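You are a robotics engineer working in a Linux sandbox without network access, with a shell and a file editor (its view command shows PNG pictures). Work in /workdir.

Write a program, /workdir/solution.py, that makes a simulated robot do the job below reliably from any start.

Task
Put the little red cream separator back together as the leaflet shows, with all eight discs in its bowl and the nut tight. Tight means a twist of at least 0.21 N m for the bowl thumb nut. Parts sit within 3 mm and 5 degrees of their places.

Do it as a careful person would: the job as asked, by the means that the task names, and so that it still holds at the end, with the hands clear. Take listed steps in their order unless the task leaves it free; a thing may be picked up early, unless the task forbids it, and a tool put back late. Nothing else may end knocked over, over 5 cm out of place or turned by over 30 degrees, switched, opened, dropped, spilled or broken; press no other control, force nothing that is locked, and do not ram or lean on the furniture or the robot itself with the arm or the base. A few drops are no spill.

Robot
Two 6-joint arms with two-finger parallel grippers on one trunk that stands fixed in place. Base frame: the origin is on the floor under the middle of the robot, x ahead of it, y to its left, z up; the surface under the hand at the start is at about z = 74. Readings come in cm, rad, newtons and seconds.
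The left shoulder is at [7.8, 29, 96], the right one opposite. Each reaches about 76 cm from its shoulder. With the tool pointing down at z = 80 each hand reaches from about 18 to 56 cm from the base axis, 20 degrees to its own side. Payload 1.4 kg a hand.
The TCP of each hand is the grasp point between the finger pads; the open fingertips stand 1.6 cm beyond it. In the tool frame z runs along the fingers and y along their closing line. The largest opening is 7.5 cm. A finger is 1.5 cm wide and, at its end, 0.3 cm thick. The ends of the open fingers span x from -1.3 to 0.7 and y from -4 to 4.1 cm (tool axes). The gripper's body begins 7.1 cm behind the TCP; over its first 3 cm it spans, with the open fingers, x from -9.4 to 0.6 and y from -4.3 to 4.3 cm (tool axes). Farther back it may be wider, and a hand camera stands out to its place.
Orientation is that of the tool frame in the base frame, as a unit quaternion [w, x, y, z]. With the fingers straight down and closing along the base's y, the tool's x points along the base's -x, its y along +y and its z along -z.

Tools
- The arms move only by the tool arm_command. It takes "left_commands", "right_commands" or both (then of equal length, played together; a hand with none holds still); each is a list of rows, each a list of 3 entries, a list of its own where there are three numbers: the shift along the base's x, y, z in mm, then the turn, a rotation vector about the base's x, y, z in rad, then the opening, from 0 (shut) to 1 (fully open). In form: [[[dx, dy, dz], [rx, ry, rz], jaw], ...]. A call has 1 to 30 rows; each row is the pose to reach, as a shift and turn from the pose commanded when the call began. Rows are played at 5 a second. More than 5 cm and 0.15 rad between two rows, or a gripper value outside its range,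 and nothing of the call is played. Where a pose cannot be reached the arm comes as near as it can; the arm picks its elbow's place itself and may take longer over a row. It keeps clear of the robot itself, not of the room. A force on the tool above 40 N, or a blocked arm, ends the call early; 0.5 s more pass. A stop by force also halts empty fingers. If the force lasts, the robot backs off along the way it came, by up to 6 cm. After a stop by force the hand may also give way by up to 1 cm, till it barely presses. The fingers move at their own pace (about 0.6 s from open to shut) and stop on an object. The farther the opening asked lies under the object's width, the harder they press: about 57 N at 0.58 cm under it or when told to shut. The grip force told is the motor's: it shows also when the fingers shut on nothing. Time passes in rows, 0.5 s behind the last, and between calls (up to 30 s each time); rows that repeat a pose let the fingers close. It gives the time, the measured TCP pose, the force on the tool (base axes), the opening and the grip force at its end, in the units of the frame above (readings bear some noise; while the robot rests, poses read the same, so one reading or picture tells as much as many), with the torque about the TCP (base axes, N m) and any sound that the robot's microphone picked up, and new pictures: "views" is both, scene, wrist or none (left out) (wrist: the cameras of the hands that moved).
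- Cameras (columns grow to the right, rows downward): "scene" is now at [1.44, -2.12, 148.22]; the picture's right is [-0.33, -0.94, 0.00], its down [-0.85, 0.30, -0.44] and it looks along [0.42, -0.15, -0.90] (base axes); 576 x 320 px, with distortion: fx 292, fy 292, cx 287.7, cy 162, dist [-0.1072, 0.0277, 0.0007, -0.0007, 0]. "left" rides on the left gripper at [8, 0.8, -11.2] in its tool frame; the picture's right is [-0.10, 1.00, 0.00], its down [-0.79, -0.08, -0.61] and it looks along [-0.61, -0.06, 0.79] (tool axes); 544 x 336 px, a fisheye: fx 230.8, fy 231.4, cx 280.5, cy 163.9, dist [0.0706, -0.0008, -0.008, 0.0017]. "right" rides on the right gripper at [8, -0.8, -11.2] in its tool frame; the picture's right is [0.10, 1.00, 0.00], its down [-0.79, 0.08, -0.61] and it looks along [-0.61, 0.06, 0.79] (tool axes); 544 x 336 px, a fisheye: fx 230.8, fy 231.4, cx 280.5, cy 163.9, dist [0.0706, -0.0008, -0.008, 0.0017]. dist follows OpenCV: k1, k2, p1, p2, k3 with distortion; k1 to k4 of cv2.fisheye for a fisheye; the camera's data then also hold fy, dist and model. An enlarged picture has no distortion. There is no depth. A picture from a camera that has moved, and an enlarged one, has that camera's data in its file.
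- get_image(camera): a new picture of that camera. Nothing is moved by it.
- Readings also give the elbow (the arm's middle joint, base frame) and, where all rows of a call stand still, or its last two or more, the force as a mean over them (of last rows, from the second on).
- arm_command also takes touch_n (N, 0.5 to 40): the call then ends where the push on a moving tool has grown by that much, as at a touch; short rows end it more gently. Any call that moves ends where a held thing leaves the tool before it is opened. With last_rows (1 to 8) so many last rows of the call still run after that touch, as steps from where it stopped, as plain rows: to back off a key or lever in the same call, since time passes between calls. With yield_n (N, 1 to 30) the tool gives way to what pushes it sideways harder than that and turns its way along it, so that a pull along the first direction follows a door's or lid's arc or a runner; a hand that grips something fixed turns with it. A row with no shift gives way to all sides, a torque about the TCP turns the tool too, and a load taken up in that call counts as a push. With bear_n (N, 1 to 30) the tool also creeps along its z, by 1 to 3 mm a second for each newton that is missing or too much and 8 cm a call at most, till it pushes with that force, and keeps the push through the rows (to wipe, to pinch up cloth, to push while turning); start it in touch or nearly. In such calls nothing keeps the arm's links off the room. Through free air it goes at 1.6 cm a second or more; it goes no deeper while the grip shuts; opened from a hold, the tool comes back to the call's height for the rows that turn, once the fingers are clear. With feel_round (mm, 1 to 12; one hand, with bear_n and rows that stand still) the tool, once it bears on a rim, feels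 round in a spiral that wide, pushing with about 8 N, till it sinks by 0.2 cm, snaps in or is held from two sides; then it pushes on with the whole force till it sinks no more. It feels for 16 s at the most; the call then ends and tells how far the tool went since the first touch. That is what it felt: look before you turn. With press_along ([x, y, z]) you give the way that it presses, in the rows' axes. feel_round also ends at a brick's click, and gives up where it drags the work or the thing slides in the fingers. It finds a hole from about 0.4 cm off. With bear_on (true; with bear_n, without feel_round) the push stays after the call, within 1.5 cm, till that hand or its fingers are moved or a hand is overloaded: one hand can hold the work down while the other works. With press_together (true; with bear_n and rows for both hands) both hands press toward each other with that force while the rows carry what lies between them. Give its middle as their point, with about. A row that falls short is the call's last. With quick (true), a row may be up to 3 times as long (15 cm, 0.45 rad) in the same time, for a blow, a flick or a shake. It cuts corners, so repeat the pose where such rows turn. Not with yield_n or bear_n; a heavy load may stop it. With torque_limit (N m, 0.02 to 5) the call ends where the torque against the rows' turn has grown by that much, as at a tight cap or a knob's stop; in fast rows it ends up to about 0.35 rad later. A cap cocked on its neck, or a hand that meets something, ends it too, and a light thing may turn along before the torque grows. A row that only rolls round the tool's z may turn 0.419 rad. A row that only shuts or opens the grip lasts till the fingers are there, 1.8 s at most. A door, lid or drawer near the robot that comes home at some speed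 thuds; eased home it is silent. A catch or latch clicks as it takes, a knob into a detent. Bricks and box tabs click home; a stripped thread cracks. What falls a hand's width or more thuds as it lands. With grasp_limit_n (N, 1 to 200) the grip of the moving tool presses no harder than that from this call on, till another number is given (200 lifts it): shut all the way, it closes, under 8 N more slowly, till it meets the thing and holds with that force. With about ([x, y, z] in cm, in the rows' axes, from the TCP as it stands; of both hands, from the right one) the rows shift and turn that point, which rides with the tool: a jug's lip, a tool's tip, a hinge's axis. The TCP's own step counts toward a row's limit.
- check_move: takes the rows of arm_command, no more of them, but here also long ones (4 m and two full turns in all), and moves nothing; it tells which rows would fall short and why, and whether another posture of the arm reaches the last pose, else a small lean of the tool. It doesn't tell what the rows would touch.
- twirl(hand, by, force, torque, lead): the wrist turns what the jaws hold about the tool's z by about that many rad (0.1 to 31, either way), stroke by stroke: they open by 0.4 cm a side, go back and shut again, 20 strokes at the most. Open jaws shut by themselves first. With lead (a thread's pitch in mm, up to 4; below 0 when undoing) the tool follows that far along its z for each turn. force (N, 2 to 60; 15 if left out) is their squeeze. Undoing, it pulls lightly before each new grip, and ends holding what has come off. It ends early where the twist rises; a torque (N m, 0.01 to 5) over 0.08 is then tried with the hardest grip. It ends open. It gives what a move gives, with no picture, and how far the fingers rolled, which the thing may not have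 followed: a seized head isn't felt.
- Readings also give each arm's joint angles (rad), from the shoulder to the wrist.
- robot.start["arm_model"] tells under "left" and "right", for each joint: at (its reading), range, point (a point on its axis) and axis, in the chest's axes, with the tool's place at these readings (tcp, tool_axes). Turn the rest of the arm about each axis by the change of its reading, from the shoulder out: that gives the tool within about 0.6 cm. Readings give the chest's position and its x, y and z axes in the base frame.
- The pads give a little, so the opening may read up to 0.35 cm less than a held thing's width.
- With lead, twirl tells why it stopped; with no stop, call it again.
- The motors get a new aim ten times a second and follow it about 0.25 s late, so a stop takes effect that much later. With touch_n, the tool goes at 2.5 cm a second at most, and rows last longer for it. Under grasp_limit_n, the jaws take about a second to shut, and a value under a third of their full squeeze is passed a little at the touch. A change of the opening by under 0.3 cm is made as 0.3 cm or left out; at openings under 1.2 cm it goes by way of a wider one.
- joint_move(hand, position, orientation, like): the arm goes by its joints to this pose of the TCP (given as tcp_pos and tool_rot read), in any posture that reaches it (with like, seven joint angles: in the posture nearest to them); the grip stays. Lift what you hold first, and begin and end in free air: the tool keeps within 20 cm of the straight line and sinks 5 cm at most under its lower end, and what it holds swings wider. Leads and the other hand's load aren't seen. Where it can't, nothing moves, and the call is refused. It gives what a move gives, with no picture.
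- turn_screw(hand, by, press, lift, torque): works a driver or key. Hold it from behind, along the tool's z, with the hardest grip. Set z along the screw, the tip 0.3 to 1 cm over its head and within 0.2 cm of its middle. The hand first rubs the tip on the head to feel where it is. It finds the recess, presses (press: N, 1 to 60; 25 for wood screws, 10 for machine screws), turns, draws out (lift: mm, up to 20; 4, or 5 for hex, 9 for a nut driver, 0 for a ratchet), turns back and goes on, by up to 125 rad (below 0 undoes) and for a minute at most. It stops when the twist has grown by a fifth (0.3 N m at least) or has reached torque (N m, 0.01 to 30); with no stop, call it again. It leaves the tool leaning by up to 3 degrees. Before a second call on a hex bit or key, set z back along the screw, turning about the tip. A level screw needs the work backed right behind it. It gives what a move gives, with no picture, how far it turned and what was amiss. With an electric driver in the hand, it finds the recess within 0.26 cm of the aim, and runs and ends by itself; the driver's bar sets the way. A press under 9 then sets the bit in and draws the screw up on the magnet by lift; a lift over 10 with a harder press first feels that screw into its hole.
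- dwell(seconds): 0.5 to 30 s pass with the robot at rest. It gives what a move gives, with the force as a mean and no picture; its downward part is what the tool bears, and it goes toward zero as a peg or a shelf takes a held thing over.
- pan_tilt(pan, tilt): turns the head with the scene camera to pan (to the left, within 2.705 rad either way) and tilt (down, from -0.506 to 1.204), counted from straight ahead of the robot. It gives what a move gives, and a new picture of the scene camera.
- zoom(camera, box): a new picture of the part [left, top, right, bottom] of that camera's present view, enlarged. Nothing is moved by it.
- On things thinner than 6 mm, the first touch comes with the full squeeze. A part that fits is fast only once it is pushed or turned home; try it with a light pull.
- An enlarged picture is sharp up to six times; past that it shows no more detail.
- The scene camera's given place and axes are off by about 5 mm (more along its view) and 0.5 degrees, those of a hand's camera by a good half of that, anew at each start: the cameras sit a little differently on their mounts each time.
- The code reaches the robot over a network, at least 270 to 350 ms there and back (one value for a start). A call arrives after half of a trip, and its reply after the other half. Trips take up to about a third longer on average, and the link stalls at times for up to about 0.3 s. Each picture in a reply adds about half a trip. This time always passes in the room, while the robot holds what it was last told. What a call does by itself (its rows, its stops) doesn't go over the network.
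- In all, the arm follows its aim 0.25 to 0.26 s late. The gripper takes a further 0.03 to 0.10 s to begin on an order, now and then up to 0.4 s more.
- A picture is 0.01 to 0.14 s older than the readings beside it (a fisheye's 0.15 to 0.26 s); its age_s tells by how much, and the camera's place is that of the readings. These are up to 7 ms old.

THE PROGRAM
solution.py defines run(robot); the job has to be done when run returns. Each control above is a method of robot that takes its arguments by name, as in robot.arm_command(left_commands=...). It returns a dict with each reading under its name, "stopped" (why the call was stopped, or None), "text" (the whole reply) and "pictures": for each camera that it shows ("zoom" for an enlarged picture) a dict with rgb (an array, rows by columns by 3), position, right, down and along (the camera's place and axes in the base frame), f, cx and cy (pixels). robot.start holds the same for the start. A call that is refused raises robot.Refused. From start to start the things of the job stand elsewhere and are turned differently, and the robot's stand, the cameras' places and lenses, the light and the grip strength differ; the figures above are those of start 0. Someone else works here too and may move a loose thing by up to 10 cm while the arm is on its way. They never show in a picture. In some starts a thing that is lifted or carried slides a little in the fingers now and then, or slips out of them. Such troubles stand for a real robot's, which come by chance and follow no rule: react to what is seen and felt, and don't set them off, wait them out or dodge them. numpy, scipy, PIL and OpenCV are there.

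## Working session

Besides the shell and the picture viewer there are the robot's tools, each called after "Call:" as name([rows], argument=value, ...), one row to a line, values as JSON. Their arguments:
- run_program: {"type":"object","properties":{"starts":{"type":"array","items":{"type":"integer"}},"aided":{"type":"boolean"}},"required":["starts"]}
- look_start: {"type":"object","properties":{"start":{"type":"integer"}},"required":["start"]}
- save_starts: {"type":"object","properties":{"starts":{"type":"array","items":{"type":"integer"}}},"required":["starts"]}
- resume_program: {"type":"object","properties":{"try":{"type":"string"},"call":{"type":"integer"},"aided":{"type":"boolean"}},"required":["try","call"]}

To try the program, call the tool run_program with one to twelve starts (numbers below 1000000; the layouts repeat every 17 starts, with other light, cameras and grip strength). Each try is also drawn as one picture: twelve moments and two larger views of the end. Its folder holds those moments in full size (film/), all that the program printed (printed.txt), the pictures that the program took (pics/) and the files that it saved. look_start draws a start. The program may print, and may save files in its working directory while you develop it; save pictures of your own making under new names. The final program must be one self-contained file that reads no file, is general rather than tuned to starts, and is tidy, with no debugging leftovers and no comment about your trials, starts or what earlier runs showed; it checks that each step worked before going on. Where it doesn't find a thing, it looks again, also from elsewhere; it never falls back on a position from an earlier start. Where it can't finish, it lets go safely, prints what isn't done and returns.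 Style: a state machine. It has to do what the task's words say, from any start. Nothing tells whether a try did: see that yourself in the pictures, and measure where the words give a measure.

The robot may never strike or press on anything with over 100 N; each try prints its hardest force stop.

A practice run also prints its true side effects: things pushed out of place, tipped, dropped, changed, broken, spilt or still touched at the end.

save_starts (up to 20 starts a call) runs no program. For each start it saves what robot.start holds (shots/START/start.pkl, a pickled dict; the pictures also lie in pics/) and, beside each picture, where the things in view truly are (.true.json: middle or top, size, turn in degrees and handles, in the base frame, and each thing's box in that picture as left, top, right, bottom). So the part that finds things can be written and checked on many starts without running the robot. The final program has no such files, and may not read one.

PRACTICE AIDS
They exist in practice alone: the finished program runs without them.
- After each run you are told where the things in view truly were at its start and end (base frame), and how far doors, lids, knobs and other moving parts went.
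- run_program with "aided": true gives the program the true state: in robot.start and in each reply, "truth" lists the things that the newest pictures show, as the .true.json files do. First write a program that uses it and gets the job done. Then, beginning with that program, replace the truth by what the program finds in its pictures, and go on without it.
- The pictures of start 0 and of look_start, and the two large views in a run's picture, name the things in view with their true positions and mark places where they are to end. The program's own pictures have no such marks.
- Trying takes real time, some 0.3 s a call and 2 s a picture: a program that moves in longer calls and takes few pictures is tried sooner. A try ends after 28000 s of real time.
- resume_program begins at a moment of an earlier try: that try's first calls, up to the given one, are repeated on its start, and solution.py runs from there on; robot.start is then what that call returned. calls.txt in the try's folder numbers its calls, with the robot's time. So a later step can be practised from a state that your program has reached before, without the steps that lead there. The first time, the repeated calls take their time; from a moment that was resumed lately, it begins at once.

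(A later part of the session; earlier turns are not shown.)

```bash
cd /workdir; wc -l dev/src/*.py solution.py
```

```text
   338 dev/src/a_geometry.py
   295 dev/src/b_vision.py
   219 dev/src/c_parts.py
   370 dev/src/d_arm.py
   294 dev/src/e_world.py
   307 dev/src/f_plan.py
   788 dev/src/g_job.py
  2718 solution.py
  5329 total
```

```bash
cd /workdir; cat dev/src/g_job.py
```

```text
# ---------------------------------------------------------------- the job

MOST_SETBACKS = 12      # for each step
AWKWARD = 4.5           # cost of a plan over which a part is rather set down for the other arm
HOPELESS = 25.0         # and over which a fallen part is rather turned over between the hands


class Failure(Exception):
    """The job can't go on."""


def lined_up(T, target, keep_bearing=False):
    """The target, turned about its axis to be nearest to the pose unless its bearing matters."""
    return target if keep_bearing else pose(target[:3, 3], swing(T[:3, 2], target[:3, 2]) @ T[:3, :3])


def load_of(part, plan):
    """The part in the frame of the tool that has just gripped it."""
    slip = apply(inverse(plan.arm.tool) @ part.T @ plan.hold, plan.contact) - plan.contact
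    return Body(part.pieces, pose(slip * [1, 0, 1]) @ inverse(plan.hold))


class Job:
    """A state machine: each state is a method that returns the next state."""

    def __init__(self, robot):
        self.robot = robot
        self.world = World(robot)
        self.steps = list(STEPS)
        self.arm = self.part = self.plan = None
        self.load = None            # the held part, in the tool frame
        self.setbacks, self.failed_plans, self.grip_higher = 0, [], 0.0
        self.lost_at = None         # where a lost part was last known to be
        self.stroke = None          # tool poses round the nut
        self.turned = None          # how far the nut has been turned since it was put on
        self.nut_resists = False

    def note(self, *what): pass

    @property
    def step(self):
        return self.steps[0]

    @property
    def grip(self):
        return self.plan.grip

    @property
    def support(self):
        return self.world.of_kind(self.step.on)[0]

    @property
    def held(self):
        pieces = self.load.pieces
        if self.part.kind is RING and self.arm.width < 5.4:     # it is squashed between the fingers
            across, squash = self.plan.hold[:3, 1], 1 - (self.arm.width + 0.15) / (2 * RING.shape.radius)
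            pieces = [(RING.shape, pose(rotation=np.eye(3) - squash * np.outer(across, across)))]
        return Body(pieces, self.arm.tool @ self.load.T)

    def candidates(self):
        return [part for part in self.world.of_kind(self.step.kind) if not part.seated]

    def seat(self, height=0.0):
        """Where the part of this step belongs, or a pose that much higher."""
        seat = self.support.T @ pose(UP * (self.step.height + height))
        if self.step.bearing is not None:
            seat = seat @ spin(yaw_of(self.world.stand.T) + self.step.bearing - yaw_of(seat))
        return seat

    def seat_for(self, T, height=0.0):
        """The same, turned as the part at this pose best goes there."""
        return lined_up(T, self.seat(height), self.step.bearing is not None)

    def tool_over_seat(self, height):
        return self.seat_for(self.held.T, height) @ inverse(self.load.T)

    def off_seat(self):
        """The twist by which the part lies off its seat."""
        return twist_to(self.seat_for(self.part.T), self.part.T)

    def sits(self):
        return np.all(sizes(self.off_seat()) < (0.3, self.step.play, self.step.lean * DEG))

    def clear_height(self):
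        """Height over the seat at which the part passes over the tower."""
        return max(part.top for part in self.world.tower) - self.seat()[2, 3] + 1.2

    def lowest(self):
        """How near over its seat the held part is brought; the fingertips that reach under the ring stay clear."""
        under = self.held.position[2] - apply(self.arm.tool, finger_points(self.arm.width))[:, 2].min()
        return self.step.drop + (max(under, 0) if self.part.kind is RING else 0)

    def can_insert(self):
        """Tells whether the hand, as it now holds the part, has reach and room at the seat."""
        world, arm = self.world, self.arm
        tools = np.array([self.tool_over_seat(height) for height in (self.lowest(), self.step.mouth + 0.8)])
        gaps = np.minimum(hand_clearance(world, arm, tools, arm.width, world.tower),
                          clearance(world, apply_all(tools, finger_points(arm.width))) + 0.3)
        self.note("room", gaps.round(2), arm.joints_for(tools)[1].round(2))
        return gaps.min() > -0.2 and arm.joints_for(tools)[1].min() > -0.03

    def grips(self, plan=None):
        """Tells by the opening whether the fingers are shut on the part."""
        width, grip = (plan.arm.width, plan.grip) if plan else (self.arm.width, self.grip)
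        return 2.35 < width < 5.95 if self.part.kind is RING else -0.45 < width - grip.width < 0.25

    def grip_pose(self):
        """The tool's pose at the part, with the fingertips clear of what lies under the part."""
        goal = self.part.T @ self.plan.hold
        floor = floor_under(self.part) - 0.1
        if self.world.on_tower(self.part):
            floor = min(self.seat()[2, 3], self.part.bottom) + 0.12
        return raised(goal, max(floor - lowest_tip(goal, self.grip.width), 0) + self.grip_higher)

    def delivery(self, grip):
        """The pose to which the hand brings the part of this step, and how far it comes down to that."""
        lowest = self.step.drop + (grip.depth - grip.height) * (self.step.kind is RING)
        return self.seat(lowest), self.clear_height() - lowest + 0.5

    def plan_for(self, part, target, rise, keep_bearing):
        """The better of the two arms' ways to take the part to the target, or None."""
        plans = [best_plan(self.world, arm, part, target, rise, keep_bearing, self.failed_plans)
                 for arm in self.world.arms]
        return min(filter(None, plans), key=lambda plan: plan.cost + (plan.arm is not self.arm), default=None)

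    def plan_to_seat(self, part):
        return self.plan_for(part, *self.delivery(grip_for(part)), self.step.bearing is not None)

    def plan_to_pass_on(self, direct_cost):
        """A plan to set the part down where the other arm gets at it well, if that is the better way."""
        part, places = self.part, free_places(self.world, self.part)
        if not places or part.holder or part.kind is PLUG or len(part.pieces) > 1 or self.world.on_tower(part):
            return None
        moved = Part(part.kind, pose(places[0]))
        first, second = self.plan_for(part, moved.T, pick_rise(moved), False), self.plan_to_seat(moved)
        if first and second and max(first.cost, second.cost + 2.5) < direct_cost:
            return replace(first, to_seat=False)
        return None

    def plan_to_give(self):
        """A plan to pick a fallen part up and hold it out to the other hand, or None."""
        plans = [best_giving(self.world, arm, self.part, *self.delivery(GRIPS[self.part.kind]), self.failed_plans)
                 for arm in self.world.arms]
        return min(filter(None, plans), key=lambda plan: plan.cost, default=None)

    def setback(self, what):
        """Counts an attempt at this step that has failed."""
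        self.note("setback", what)
        self.setbacks += 1
        if self.setbacks >= MOST_SETBACKS:
            raise Failure(f"the {self.step.kind.name} {what}")

    # ------------------------------------------------------------ moves

    def travel(self, arm, goal, **options):
        if arm.move(route(self.world, arm, goal, self.load if arm is self.arm else None), **options):
            raise Blocked

    def rise(self, height):
        self.arm.move([(raised(self.arm.tool, height), True, BRISK)])

    def park(self, arm):
        if np.linalg.norm((arm.tool - arm.parked())[:3, 3]) > 3:
            self.travel(arm, arm.parked())

    def take_over(self, arm):
        """Makes this arm the one that works."""
        for other in self.world.arms:
            if other is not arm:
                self.arm = other
                self.park(other)
        self.arm = arm
        if not arm.calibrated:
            self.calibrate(arm)

    def overlook(self, aside, back, turned, tilt):
        """Brings the hand high over the table, short of a point beside the stand, and turns it inward (degrees)."""
        arm, side = self.arm, np.sign(self.arm.turret[1])
        height = max(body.top for body in self.world.bodies()) + 10
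        way = (self.world.stand.position + [0, side * aside, 0] - arm.turret) * [1, 1, 0]
        place = arm.turret * [1, 1, 0] + unit(way) * min(np.linalg.norm(way) - back, 44) + UP * min(height, 102)
        heading = np.arctan2(way[1], way[0]) - side * turned * DEG
        arm.move(route(self.world, arm, pose(place, tool_axes(heading, tilt * DEG))), FULL_OPENING)

    def calibrate(self, arm):
        """Looks at the table from a few sides to learn the arm's errors."""
        fingers_found, views = False, 0
        for view in ((22, 8, 25, 15), (5, 9, -20, 25), (15, 14, 0, 20), (10, 5, 10, 30), (30, 10, 0, 20)):
            self.overlook(*view)
            fingers_found = fingers_found or arm.find_fingers()
            views += fingers_found and self.world.locate_camera(arm.look_round())
            self.note("calibrate", arm.side, fingers_found, views)
            if views == 2:
                arm.calibrated = True
                return
        raise Failure(f"the {arm.side} hand's camera can't find its bearings")

    def look_at(self, part):
        """A close picture of the part's place from the hand that best gets there, or None."""
        view = best_view(self.world, part, self.setbacks)
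        if not view:
            return None
        arm, tool = view
        self.take_over(arm)
        self.travel(arm, tool, opening=FULL_OPENING)
        reach = part.kind.shape.radius + 3.5
        return arm.look(np.vstack([part.points(), part.middle + Lathe.revolve((reach, 0), HEADINGS)]))

    def receive(self, plan):
        """The other hand comes and grips the part that is held out.  Returns the part in its tool frame, or None."""
        world, taker, part = self.world, plan.arm, Part(self.part.kind, self.held.T)
        world.belief.renew(part, spread(0.3, 3 * DEG), self.arm.camera_rates(part.position))
        self.travel(taker, backed(part.T @ plan.hold, STAND_OFF), opening=plan.grip.opening)
        for back in (3.0, 0.0):
            picture = taker.look(part.points())
            fit = world.observe(picture, part, tries=5)
            self.note("receive", picture, fit)
            if fit.support < part.good_fit:
                return None
            for _ in range(2):
                if taker.move([(backed(part.T @ plan.hold, back), True, SLOW)]):
                    return None
        self.note("at grip", twist_to(part.T @ plan.hold, taker.tool))
        taker.set_opening(0, 2, grasp_limit_n=plan.grip.force)
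        self.note("closed", taker.width)
        return load_of(part, plan) if self.grips(plan) else None

    def lower(self, height, speed):
        """Lowers the held part to a height over its seat; the soft arm limits the push.  Returns the height reached."""
        self.arm.move([(self.tool_over_seat(height), True, speed)], free=False)
        self.note("descend", height, twist_to(self.tool_over_seat(0), self.arm.tool))
        return (self.held.position - self.seat()[:3, 3])[2]

    @staticmethod
    def let_go(arm, opening, rise):
        """Opens the hand and draws it up."""
        arm.set_opening(opening, 2)
        arm.move([(raised(arm.tool, 1.5), True, SLOW), (raised(arm.tool, rise), True, BRISK)])

    # ------------------------------------------------------------ measurements

    def measure_tower(self, body):
        """Measures the tower in a picture that holds the body, too.  Returns the picture and whether it was seen."""
        rim = self.world.rim
        crown = rim.points()
        picture = self.arm.look(np.vstack([body.points(), crown[crown[:, 2] > rim.top - 0.5]]))
        marks = dict.fromkeys([rim, self.support, self.world.tower[-1]])
        fits = [self.world.observe(picture, mark, [body]) for mark in marks]
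        self.note("tower", fits)
        return picture, any(fit.support > GOOD_FIT for fit in fits)

    def measure_load(self, picture):
        """Measures how the part sits in the fingers; it may have swung round between them.  Returns if it was seen."""
        arm, held, good_fit = self.arm, self.held, self.part.good_fit
        pivot, screens = apply(arm.tool, self.plan.contact), self.world.screens(picture, [held])

        def fitted(angle, scale):
            body = Body(held.pieces, motion(np.r_[0, 0, 0, angle * arm.tool[:3, 1]], pivot) @ held.T)
            prior = spread(np.array([0.2, 0.04, 0.2]) * scale, np.array([1, 3, 1]) * scale * DEG, arm.tool[:3, :3])
            fit = match(picture, [body], screens, pivot, prior, tries=3)
            return fit, Body(held.pieces, motion(fit.twist, pivot) @ body.T)

        fit, body = fitted(0, 1)
        if fit.support < 0.5:
            swings = np.arange(-90, 91, 15) * DEG if self.part.kind.tumbles else [0]
            options = [(fit, body)] + [fitted(angle, 3) for angle in swings]
            fit, body = max(options, key=lambda option: option[0].support > good_fit and
                            coverage(picture, option[1], screens)[0] - 0.05 * sizes(twist_to(held.T, option[1].T))[2])
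        if fit.support > good_fit:
            self.load.T = inverse(arm.tool) @ body.T
        self.note("measure", picture, fit, twist_to(held.T, body.T))
        return fit.support > good_fit

    def measure_held(self):
        """Measures the tower and the held part.  Returns for each whether it was seen."""
        if not self.grips():
            raise Slipped
        picture, tower_seen = self.measure_tower(self.held)
        return tower_seen, self.measure_load(picture)

    def measure_placed(self, depth=0.0):
        """Measures the part that was let go, so deep under its seat or higher.  Returns whether it was seen."""
        world, part = self.world, self.part
        part.T = expected = lined_up(part.T, self.seat(-depth))
        if part in world.parts:
            world.take_out(part)
        picture, _ = self.measure_tower(part)
        world.parts.append(part)

        def fit_at(height, scale):
            part.T = raised(expected, height)
            noise = spread(np.array([0.12, 0.12, 0.2]) * scale, [2 * DEG * scale, 2 * DEG * scale, part.kind.turns])
            world.belief.renew(part, noise, self.support.rates(part.position))
            return world.fit(picture, part, tries=3)

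        lowest = -1.0 if part.kind is NUT else -self.step.play      # lower down it would be the part beneath
        for scale, heights in ((1, [0.0]), (1, [0.3]), (3, np.arange(0, self.step.mouth + 0.7, 1.2))):
            fits = [(fit.support, height) for height in heights for fit in [fit_at(height, scale)[2]]
                    if fit.support > GOOD_FIT and height + fit.twist[2] > lowest]
            if fits:
                world.take_in(picture, *fit_at(max(fits)[1], scale))
                break
< truncated lines 304-467 >
...0 * DEG))
        arm.move([(raised(arm.tool, 0.8 if nearly_seated else pick_rise(part)), True, 1.0)])
        self.note("lifted", arm.width)
        if not self.grips():
            raise Slipped
        return self.aim if nearly_seated else self.carry

    def hand_over(self):
        """The hand holds a fallen part out, and the other hand takes it the right way up."""
        world, giver, kind, opening = self.world, self.arm, self.part.kind, self.grip.opening
        seen = self.measure_load(giver.look(self.held.points()))
        exchange = seen and best_exchange(world, giver, self.load, kind, *self.delivery(GRIPS[kind]))
        if not exchange:
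            self.setback("can't be turned over")
            return self.put_back
        offer, plan = exchange
        self.note("offer", offer[:3, 3], offer[:3, 2], plan.cost, angle_between(plan.hold[:3, 2], -UP) / DEG)
        self.travel(giver, offer)
        world.bracing, load = {giver: (giver.tool, giver.width)}, None
        with contextlib.suppress(Blocked, Slipped, self.robot.Refused):
            load = self.receive(plan)
        if load:
            self.arm, self.plan, self.load = plan.arm, plan, load
        leaver, world.bracing = world.other_arm(self.arm), {self.arm: (self.arm.tool, self.arm.width)}
        try:
            leaver.set_opening(max(opening, plan.grip.opening), 2)
            leaver.move([(backed(leaver.tool, STAND_OFF), True, 1.0)])
            self.park(leaver)
        finally:
            world.bracing = {}
        if not load:
            self.setback("can't be passed from hand to hand")
        return self.carry if load and plan.cost < np.inf else self.put_back

    def carry(self):
        if self.plan.target is None:
            return self.hand_over
        if not self.plan.to_seat:
            self.part.T = self.plan.target
            return self.put_back
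        self.travel(self.arm, self.seat_for(self.plan.target, self.clear_height()) @ inverse(self.load.T))
        return self.align

    def align(self):
        """Lines the part up with its seat and brings it to just over the seat's mouth."""
        seen = self.measure_held()
        if not all(seen):
            self.rise(2.0)
            seen = self.measure_held()
        if not seen[0]:
            return self.look_for_tower
        if not (seen[1] and self.can_insert()):
            self.setback("is not held fit for its seat")
            if not seen[1]:
                self.part.doubt()
            return self.put_back
        self.arm.move([(self.tool_over_seat(self.clear_height() - 0.3), True, SLOW),
                       (self.tool_over_seat(self.step.mouth + 0.8), True, 1.0)])
        return self.aim

    def aim(self):
        height = self.step.mouth + 0.8
        for _ in range(3):
            self.measure_held()
            if not self.can_insert():
                self.setback("sits badly in the fingers")
                return self.put_back
            level, _, askew = sizes(twist_to(self.held.T, self.seat_for(self.held.T, height)))
            self.arm.settle(self.tool_over_seat(height), (0.07, 0.35))
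            self.note("aim", level, askew / DEG, twist_to(self.held.T, self.seat_for(self.held.T, height)))
            if level < 0.4 and askew < 3 * DEG:
                break
        return self.insert

    def insert(self):
        """Lowers the part.  Where it lands on a rim, it is lifted and aimed anew."""
        step = self.step
        if step.drop:
            stages = [(self.lowest(), self.lowest() + (0.9 if step.kind is RING else 0.55))]
        else:
            stages = [(-step.push, np.clip(step.mouth / 2, 0.35, 0.6))]
        if step.mouth - 1.1 > stages[0][0] + 0.5:
            stages.insert(0, (step.mouth - 1.1, step.mouth - 0.5))
        for (height, bar), speed in zip(stages, (SLOW, 1.0)):
            reached = self.lower(height, speed)
            if reached > bar:
                self.setback("does not go onto its seat")
                self.arm.move([(self.tool_over_seat(max(step.mouth, reached) + 0.8), True, SLOW)])
                return self.aim
        if step.kind is RING:
            self.arm.settle(self.tool_over_seat(height), (0.1, 0.2), 2)
            self.note("settled", twist_to(self.tool_over_seat(0), self.arm.tool))
        return self.release

    def release(self):
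        self.part.T, self.load = self.held.T, None
        rise = self.clear_height() + 0.5 - self.off_seat()[2]
        self.let_go(self.arm, self.grip.opening, max(rise, pick_rise(self.part)))
        return self.verify

    def verify(self):
        """Looks whether the part sits on its seat; if not, it is taken up again."""
        seen = self.measure_placed()
        if not (seen and self.sits()):
            self.rise(2.5)
            seen = self.measure_placed()
        if not seen:
            self.setback("is not seen on its seat")
            return self.look_around
        if not self.sits():
            self.setback("does not sit right")
            if self.part.kind is NUT and self.off_seat()[2] < -0.5:     # it slides over the thread if upside down
                self.part.T = self.part.T @ pose(UP * NUT.shape.height, turn([np.pi, 0, 0]))
            return self.choose
        return self.brace if self.part.kind is NUT else self.next_step

    def next_step(self):
        self.part.seated = True
        self.setbacks, self.failed_plans, self.grip_higher, self.turned = 0, [], 0.0, None
        self.world.doubts, self.lost_at = [], None
        self.steps.pop(0)
        return self.choose

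    # ------------------------------------------------------------ states: tightening the nut

    def nut_frame(self):
        """The pose of the nut for which the fingers are set; they cover it all along the thread."""
        return self.seat(0.2 - THREAD)

    def brace(self):
        """One hand takes hold of the hood, for the bowl spins freely on its spindle."""
        world, hood = self.world, self.world.of_kind(HOOD)[0]
        self.turned = self.turned or 0.0
        best = best_brace(world, hood, self.nut_frame(), world.tower + [self.part])
        if not best:
            raise Failure("the hands can't get at the bowl to tighten the nut")
        arm, hold, turner = best
        self.note("brace", arm.side, angle_between(hold[:3, 2], -UP) / DEG)
        if not turner.calibrated:
            self.take_over(turner)
        self.take_over(arm)
        for height in (5.0, 2.0):
            self.travel(arm, raised(hood.T @ hold, height), opening=FULL_OPENING)
            picture = arm.look(np.vstack([hood.points(), self.part.points(), raised(hood.T, -3)[:3, 3]]))
            fits = [world.observe(picture, part, tries=3) for part in (world.stand, hood)]
            self.note("hover", picture, fits)
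            if max(fit.support for fit in fits) < GOOD_FIT:
                self.setback("can't be tightened, for the bowl is not seen")
                self.park(arm)
                world.find_tower()
                return self.brace
        arm.move([(hood.T @ hold, True, 0.8)])
        arm.settle(hood.T @ hold, (0.08, 0.3))
        self.note("at grip", twist_to(hood.T @ hold, arm.tool))
        arm.set_opening(0, 2, grasp_limit_n=30)
        self.note("closed", arm.width, twist_to(hood.T @ hold, arm.tool))
        if abs(arm.width - GRIPS[HOOD].width) > 0.45:
            self.setback("can't be tightened, for the bowl is not held")
            self.let_go(arm, FULL_OPENING, 5.0)
            return self.brace
        arm.move([(raised(hood.T @ hold, -1.0), True, SLOW)], free=False)
        self.note("descend", twist_to(hood.T @ hold, arm.tool))
        world.bracing, self.arm = {arm: (arm.tool, arm.width)}, turner
        self.stroke = best_stroke(world, turner, self.nut_frame(), world.tower + [self.part])[1]
        if self.stroke is None:
            raise Blocked
        self.note("stroke", turner.side, len(self.stroke), angle_between(self.stroke[0][:3, 2], -UP) / DEG)
        return self.reach_nut

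    def leave_bowl(self):
        """Both hands let go, the one at the nut first."""
        self.let_go(self.arm, self.grip.opening, 4.0)
        self.arm.move(route(self.world, self.arm, self.arm.parked()))
        (self.arm,), self.world.bracing = self.world.bracing, {}
        self.arm.move([(self.arm.tool, True, SLOW)], free=False)
        self.let_go(self.arm, FULL_OPENING, 7.0)

    def reach_nut(self):
        """The other hand comes over the nut and looks how far it has run down."""
        self.travel(self.arm, raised(self.nut_frame() @ self.stroke[0], 3.5), opening=self.grip.opening)
        seen = self.measure_placed(-self.off_seat()[2])
        depth = -self.off_seat()[2]
        self.note("turns", self.turned / TURN, depth)
        if self.turned > 4 * TURN and depth < 0.15 or self.turned < TURN and not seen:
            self.setback("does not take the thread")
            self.leave_bowl()
            self.turned = None
            return self.choose
        if self.turned > 12 * TURN:
            self.setback("does not get tight")
        return self.tighten if self.nut_resists or self.turned > 8.5 * TURN else self.screw

    def twist(self, angle, force, torque, speed):
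        """Turns the nut stroke by stroke, clockwise for an angle over 0.  Returns whether it met the torque."""
        arm, goal, sense = self.arm, self.turned + angle, int(np.sign(angle))
        tools = self.nut_frame() @ self.stroke[::sense]
        while (goal - self.turned) * sense > 15 * DEG:
            arm.move([(tools[0], True, 0.8)])
            arm.settle(tools[0], (0.12, 0.25), 2)
            arm.set_opening(0, 2, grasp_limit_n=force)
            self.note("closed", arm.width, arm.torque)
            if not self.grips():
                raise Slipped
            for piece in [tools] if speed == FAST else np.array_split(tools[1:], len(tools) // 2):
                legs = [(raised(tool, -0.5), True, speed) for tool in piece]
                stopped = arm.move(legs, free=False, torque_limit=torque) or ""
                resists = "torque" in stopped or sense * arm.torque[2] > torque + FRICTION
                self.note("twist", arm.width, arm.torque, twist_to(piece[-1], arm.tool))
                if stopped or resists:
                    break
            reached = int(np.argmin([sizes(twist_to(arm.tool, tool))[2] for tool in tools]))
            self.turned += sense * reached * (HEADINGS[1] - HEADINGS[0])
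            arm.set_opening(self.grip.opening, 2)
            arm.move([(tool, True, FAST) for tool in tools[reached::-1]])
            if resists:
                return True
            if stopped:
                raise Blocked
        return False

    def screw(self):
        """Runs the nut down the thread."""
        self.nut_resists = self.twist(2 * TURN, 25, 0.18, FAST)
        return self.reach_nut

    def tighten(self):
        """Turns slowly with the hardest grip.  The nut is tight when it resists twice at the same place."""
        self.nut_resists = self.twist(TURN / 2, 60, TIGHT, 1.0)
        place = self.turned
        if not (self.nut_resists and self.twist(TURN / 8, 60, TIGHT, 1.0) and self.turned - place < 35 * DEG):
            return self.reach_nut
        if self.turned < 4 * TURN and self.off_seat()[2] > -0.35:
            return self.unscrew
        self.leave_bowl()
        return self.next_step

    def unscrew(self):
        """The nut has jammed at the top of the thread: it is turned back to let it start anew."""
        self.setback("jams on the thread")
        self.twist(-self.turned - TURN / 2, 60, 2 * TIGHT, FAST)
        self.turned, self.nut_resists = 0.0, False
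        return self.reach_nut

    # ------------------------------------------------------------ states: troubles and the end

    def recover(self):
        """The part has slipped out of the fingers, unless it has only given way in them."""
        self.setback("keeps slipping out of the fingers")
        if self.world.bracing:
            self.nut_resists = self.turned > 4 * TURN
            self.let_go(self.arm, self.grip.opening, 3.5)
            return self.reach_nut
        if self.load:
            if self.grips():
                return self.carry
            if self.world.on_tower(self.held):
                return self.release
            self.part.T, self.load = self.held.T, None
        self.let_go(self.arm, self.grip.opening, 2.0)
        return self.look_around

    def back_off(self):
        """The arm has met something or its own limits."""
        self.setback("can't be reached")
        if not self.plan:
            return self.choose if self.world.parts else self.survey
        if self.world.bracing:
            self.leave_bowl()
        self.rise(3.0)
        if self.turned is not None:
            return self.brace
        if self.load:
            return self.put_back if self.setbacks % 4 == 0 else self.carry
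        self.failed_plans.append(self.plan)
        return self.choose

    def put_back(self):
        """Sets the held part down at its place or, if it can't rest there as it is held, on a free one."""
        world, arm, part = self.world, self.arm, self.part
        touched = world.holders_at(part.position) + world.tower * world.on_tower(part)
        if not (part.sure and part.lean < 15 * DEG
                and pose_costs(world, arm, part.T @ inverse(self.load.T), 3.0, arm.width, touched) < 20):
            part.T = resting_pose(world, arm, part, self.load)
            part.doubt()
        goal = part.T @ inverse(self.load.T)
        goal = raised(goal, max(floor_under(part) - 0.1 - lowest_tip(goal, arm.width), 0))
        arm.move(route(world, arm, raised(goal, pick_rise(part)), self.load))
        arm.settle(raised(goal, pick_rise(part)), (0.1, 0.4))
        arm.move([(goal, True, SLOW)], free=False)
        self.load = None
        self.let_go(arm, self.grip.opening, pick_rise(part))
        world.put_down(part)
        self.failed_plans.append(self.plan)
        return self.choose

    def finish(self):
        for arm in self.world.arms:
            self.arm = arm
            self.park(arm)

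    def give_up(self, reason):
        """Lets go of everything safely and tells what is left to do."""
        for needed, action in ((self.world.bracing, self.leave_bowl), (self.load, self.put_back),
                               (self.world.parts, self.finish)):
            if needed:
                with contextlib.suppress(Blocked, Slipped, self.robot.Refused):
                    action()
        print(f"Stopped: {reason}.  Not done:", ", ".join(step.kind.name for step in self.steps))


def run(robot):
    job = Job(robot)
    state = job.survey
    while state:
        try:
            state = state()
        except Slipped:
            state = job.recover
        except (Blocked, robot.Refused):
            state = job.back_off if job.steps else None
        except Failure as failure:
            state = job.give_up(failure)
```

```bash
cd /workdir; sed -n 300,470p dev/src/g_job.py
```

```text
                    if fit.support > GOOD_FIT and height + fit.twist[2] > lowest]
            if fits:
                world.take_in(picture, *fit_at(max(fits)[1], scale))
                break
        else:
            part.T = expected
        self.note("verify", picture, fits, self.off_seat())
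        return bool(fits)

    # ------------------------------------------------------------ states: finding the parts

    def survey(self):
        world = self.world
        for arm in world.arms:
            arm.move([(arm.parked(), False, FAST)])
        for pan in (0.0, 0.6, -0.7):
            for _, guess in search(world.head.aim(pan, 1.0), STAND, pose((45, 0, MAT)), (30, 55), 2):
                centre = guess[:3, 3]
                pictures = [world.head.look(centre + [1, 0, 1], 60)]
                world.admit(world.sightings(pictures[0], STAND, centre, (6, 6), False))
                if world.parts:
                    world.stand.seated, world.leaflet = True, Body(LEAFLET, world.stand.T)
                    pictures += [world.head.look(centre + [ahead, aside, 1], 60)
                                 for ahead in (-8, 9) for aside in (25, -30)]
                    complete = world.find_in(pictures, centre, (28, 60))
                    for part in world.parts:
                        part.sure |= bool(part.lean < 15 * DEG)
                    return self.choose if complete else self.look_elsewhere
        raise Failure("the stand is not found")

    def inspect(self):
        """Looks from close by which way up the part lies."""
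        picture = self.look_at(self.part)
        found = picture and self.world.identify(picture, self.part)
        self.note("inspect", picture, found, *[(part.middle, part.lean / DEG) for part in self.world.parts[-1:]])
        if not found:
            self.setback("is not where it seemed to be")
        return self.choose if found else self.look_around

    def look_around(self):
        """Looks for a lost part near its last place, with the scene camera and then from close by."""
        world, kind = self.world, self.part.kind
        if self.part in world.parts:
            world.take_out(self.part)
            world.doubts.append(self.part.middle)
        if self.part.sure or self.lost_at is None:
            self.lost_at = self.part.middle * [1, 1, 0] + UP * MAT
        self.turned = None
        self.park(self.arm)
        picture = world.head.look(self.lost_at, 50)
        found = world.find_in([picture], self.lost_at, (14, 14))
        self.note("around", picture, found, *[(part.middle, part.lean / DEG) for part in world.parts[-1:]])
        if not found and kind.tumbles:
            picture = self.look_at(Part(kind, pose(self.lost_at)))
            found = picture and world.find_in([picture], self.lost_at, (8, 8))
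            self.note("near", picture, found, *[(part.middle, part.lean / DEG) for part in world.parts[-1:]])
        return self.choose if found else self.look_elsewhere

    def look_elsewhere(self):
        """Searches the whole table with the scene camera."""
        world = self.world
        for arm in world.arms:
            self.park(arm)
        for offset in ((-14, 34), (14, 34), (-14, -42), (12, -42), (-14, 0), (14, 0), (0, 58), (0, -64)):
            centre = world.stand.position + (*offset, 1)
            picture = world.head.look(centre, 60)
            self.note("elsewhere", picture, [kind.name for kind in world.missing()])
            if world.find_in([picture], centre, (20, 30)):
                return self.choose
        return self.look_closely

    def look_closely(self):
        """Looks with the hand cameras into the places that are hidden from the scene camera."""
        world = self.world
        for arm in world.arms:
            self.take_over(arm)
            for view in ((18, 0, 40, 25), (38, 8, 0, 25)):
                self.overlook(*view)
                pictures = [arm.look_round(), arm.enlarged((172, 100), 100), arm.enlarged((372, 100), 100)]
                self.note("closely", pictures[0], [kind.name for kind in world.missing()])
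                if world.find_in(pictures, arm.tool[:3, 3] * [1, 1, 0] + [8, 0, MAT], (24, 28)):
                    return self.choose
        if not (self.candidates() or world.doubts):
            raise Failure(f"the {self.step.kind.name} is not found")
        world.doubts = []
        return self.choose

    def look_for_tower(self):
        """The tower is not under the hand; someone may have moved it."""
        self.setback("can't be lined up, for the separator is not seen")
        self.park(self.arm)
        found = self.world.find_tower()
        self.note("tower found", found, self.world.stand.position)
        return self.carry if found else self.put_back

    # ------------------------------------------------------------ states: taking a part to its seat

    def choose(self):
        """Picks the part, the arm and the grip for the next step."""
        if not self.steps:
            return self.finish
        if not self.candidates():
            return self.look_elsewhere
        for self.part in sorted(self.candidates(), key=lambda part: level_distance(part.position, self.seat()[:3, 3])):
            if not (self.part.sure or self.world.on_tower(self.part)):
                return self.inspect
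            plan = self.plan_to_seat(self.part)
            if not plan or plan.cost > AWKWARD:
                plan = self.plan_to_pass_on(plan.cost if plan else np.inf) or plan
            if self.part.lean > 40 * DEG and (not plan or plan.cost > HOPELESS):
                plan = self.plan_to_give() or plan
            if plan:
                self.plan = plan
                needed = self.world.arms if plan.target is None else [plan.arm]
                unready = [arm for arm in needed if not arm.calibrated]
                self.take_over(unready[0] if unready else plan.arm)
                return self.choose if unready else self.approach
        self.setback("can't be brought to its place by either arm")
        return self.look_around

    def approach(self):
        """Brings the open hand over the part and measures where that is."""
        world, arm, part = self.world, self.arm, self.part
        self.travel(arm, raised(part.T @ self.plan.hold, pick_rise(part)), opening=self.grip.opening)
        picture = arm.look(part.points())
        fit = world.observe(picture, part, tries=3)
        if fit.support < part.good_fit:
            world.belief.loosen(part, world.resting_spread(part, True))
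            fit = world.observe(picture, part, tries=5)
        self.note("approach", picture, fit)
        if fit.support < part.good_fit:
            self.setback("is not where it was")
            self.failed_plans.append(self.plan)
            return self.verify if world.on_tower(part) else self.look_around
        return self.grasp

    def grasp(self):
        world, arm, part, grip = self.world, self.arm, self.part, self.grip
        goal = self.grip_pose()
        high, low = [pose((part.axis if grip.wall else UP) * height) @ part.T @ self.plan.hold
                     for height in (pick_rise(part) - 0.5, over_grip(part, grip) + grip.depth + 0.4)]
        if arm.move([(high, True, BRISK), (low, True, BRISK)]):
            raise Blocked
        arm.settle(low, (0.2, 0.6))
        arm.move([(goal, True, 0.8)], free=False)
        self.note("descend", twist_to(goal, arm.tool))
        if arm.tool[2, 3] - goal[2, 3] < 0.7:
            arm.settle(goal, (0.12, 0.2), 2)
            if grip.press:
                arm.move([(raised(goal, -grip.press), True, SLOW)], free=False)
            self.note("at grip", twist_to(goal, arm.tool))
            arm.set_opening(0, 2, grasp_limit_n=grip.force)
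            self.note("closed", arm.width)
            if self.grips():
                return self.lift
            self.grip_higher += 0.15 if arm.width > grip.width else -0.1
        self.setback("can't be gripped")
        self.failed_plans.append(self.plan)
        self.let_go(arm, grip.opening, pick_rise(part))
        world.belief.loosen(part, world.resting_spread(part, True))
        part.doubt()
        return self.verify if world.on_tower(part) else self.choose

    def lift(self):
        world, arm, part = self.world, self.arm, self.part
        world.take_out(part)
        self.load = load_of(part, self.plan)
        nearly_seated = np.all(sizes(self.off_seat()) < (0.7, self.step.mouth + 0.3, 10 * DEG))
        arm.move([(raised(arm.tool, 0.8 if nearly_seated else pick_rise(part)), True, 1.0)])
        self.note("lifted", arm.width)
        if not self.grips():
```

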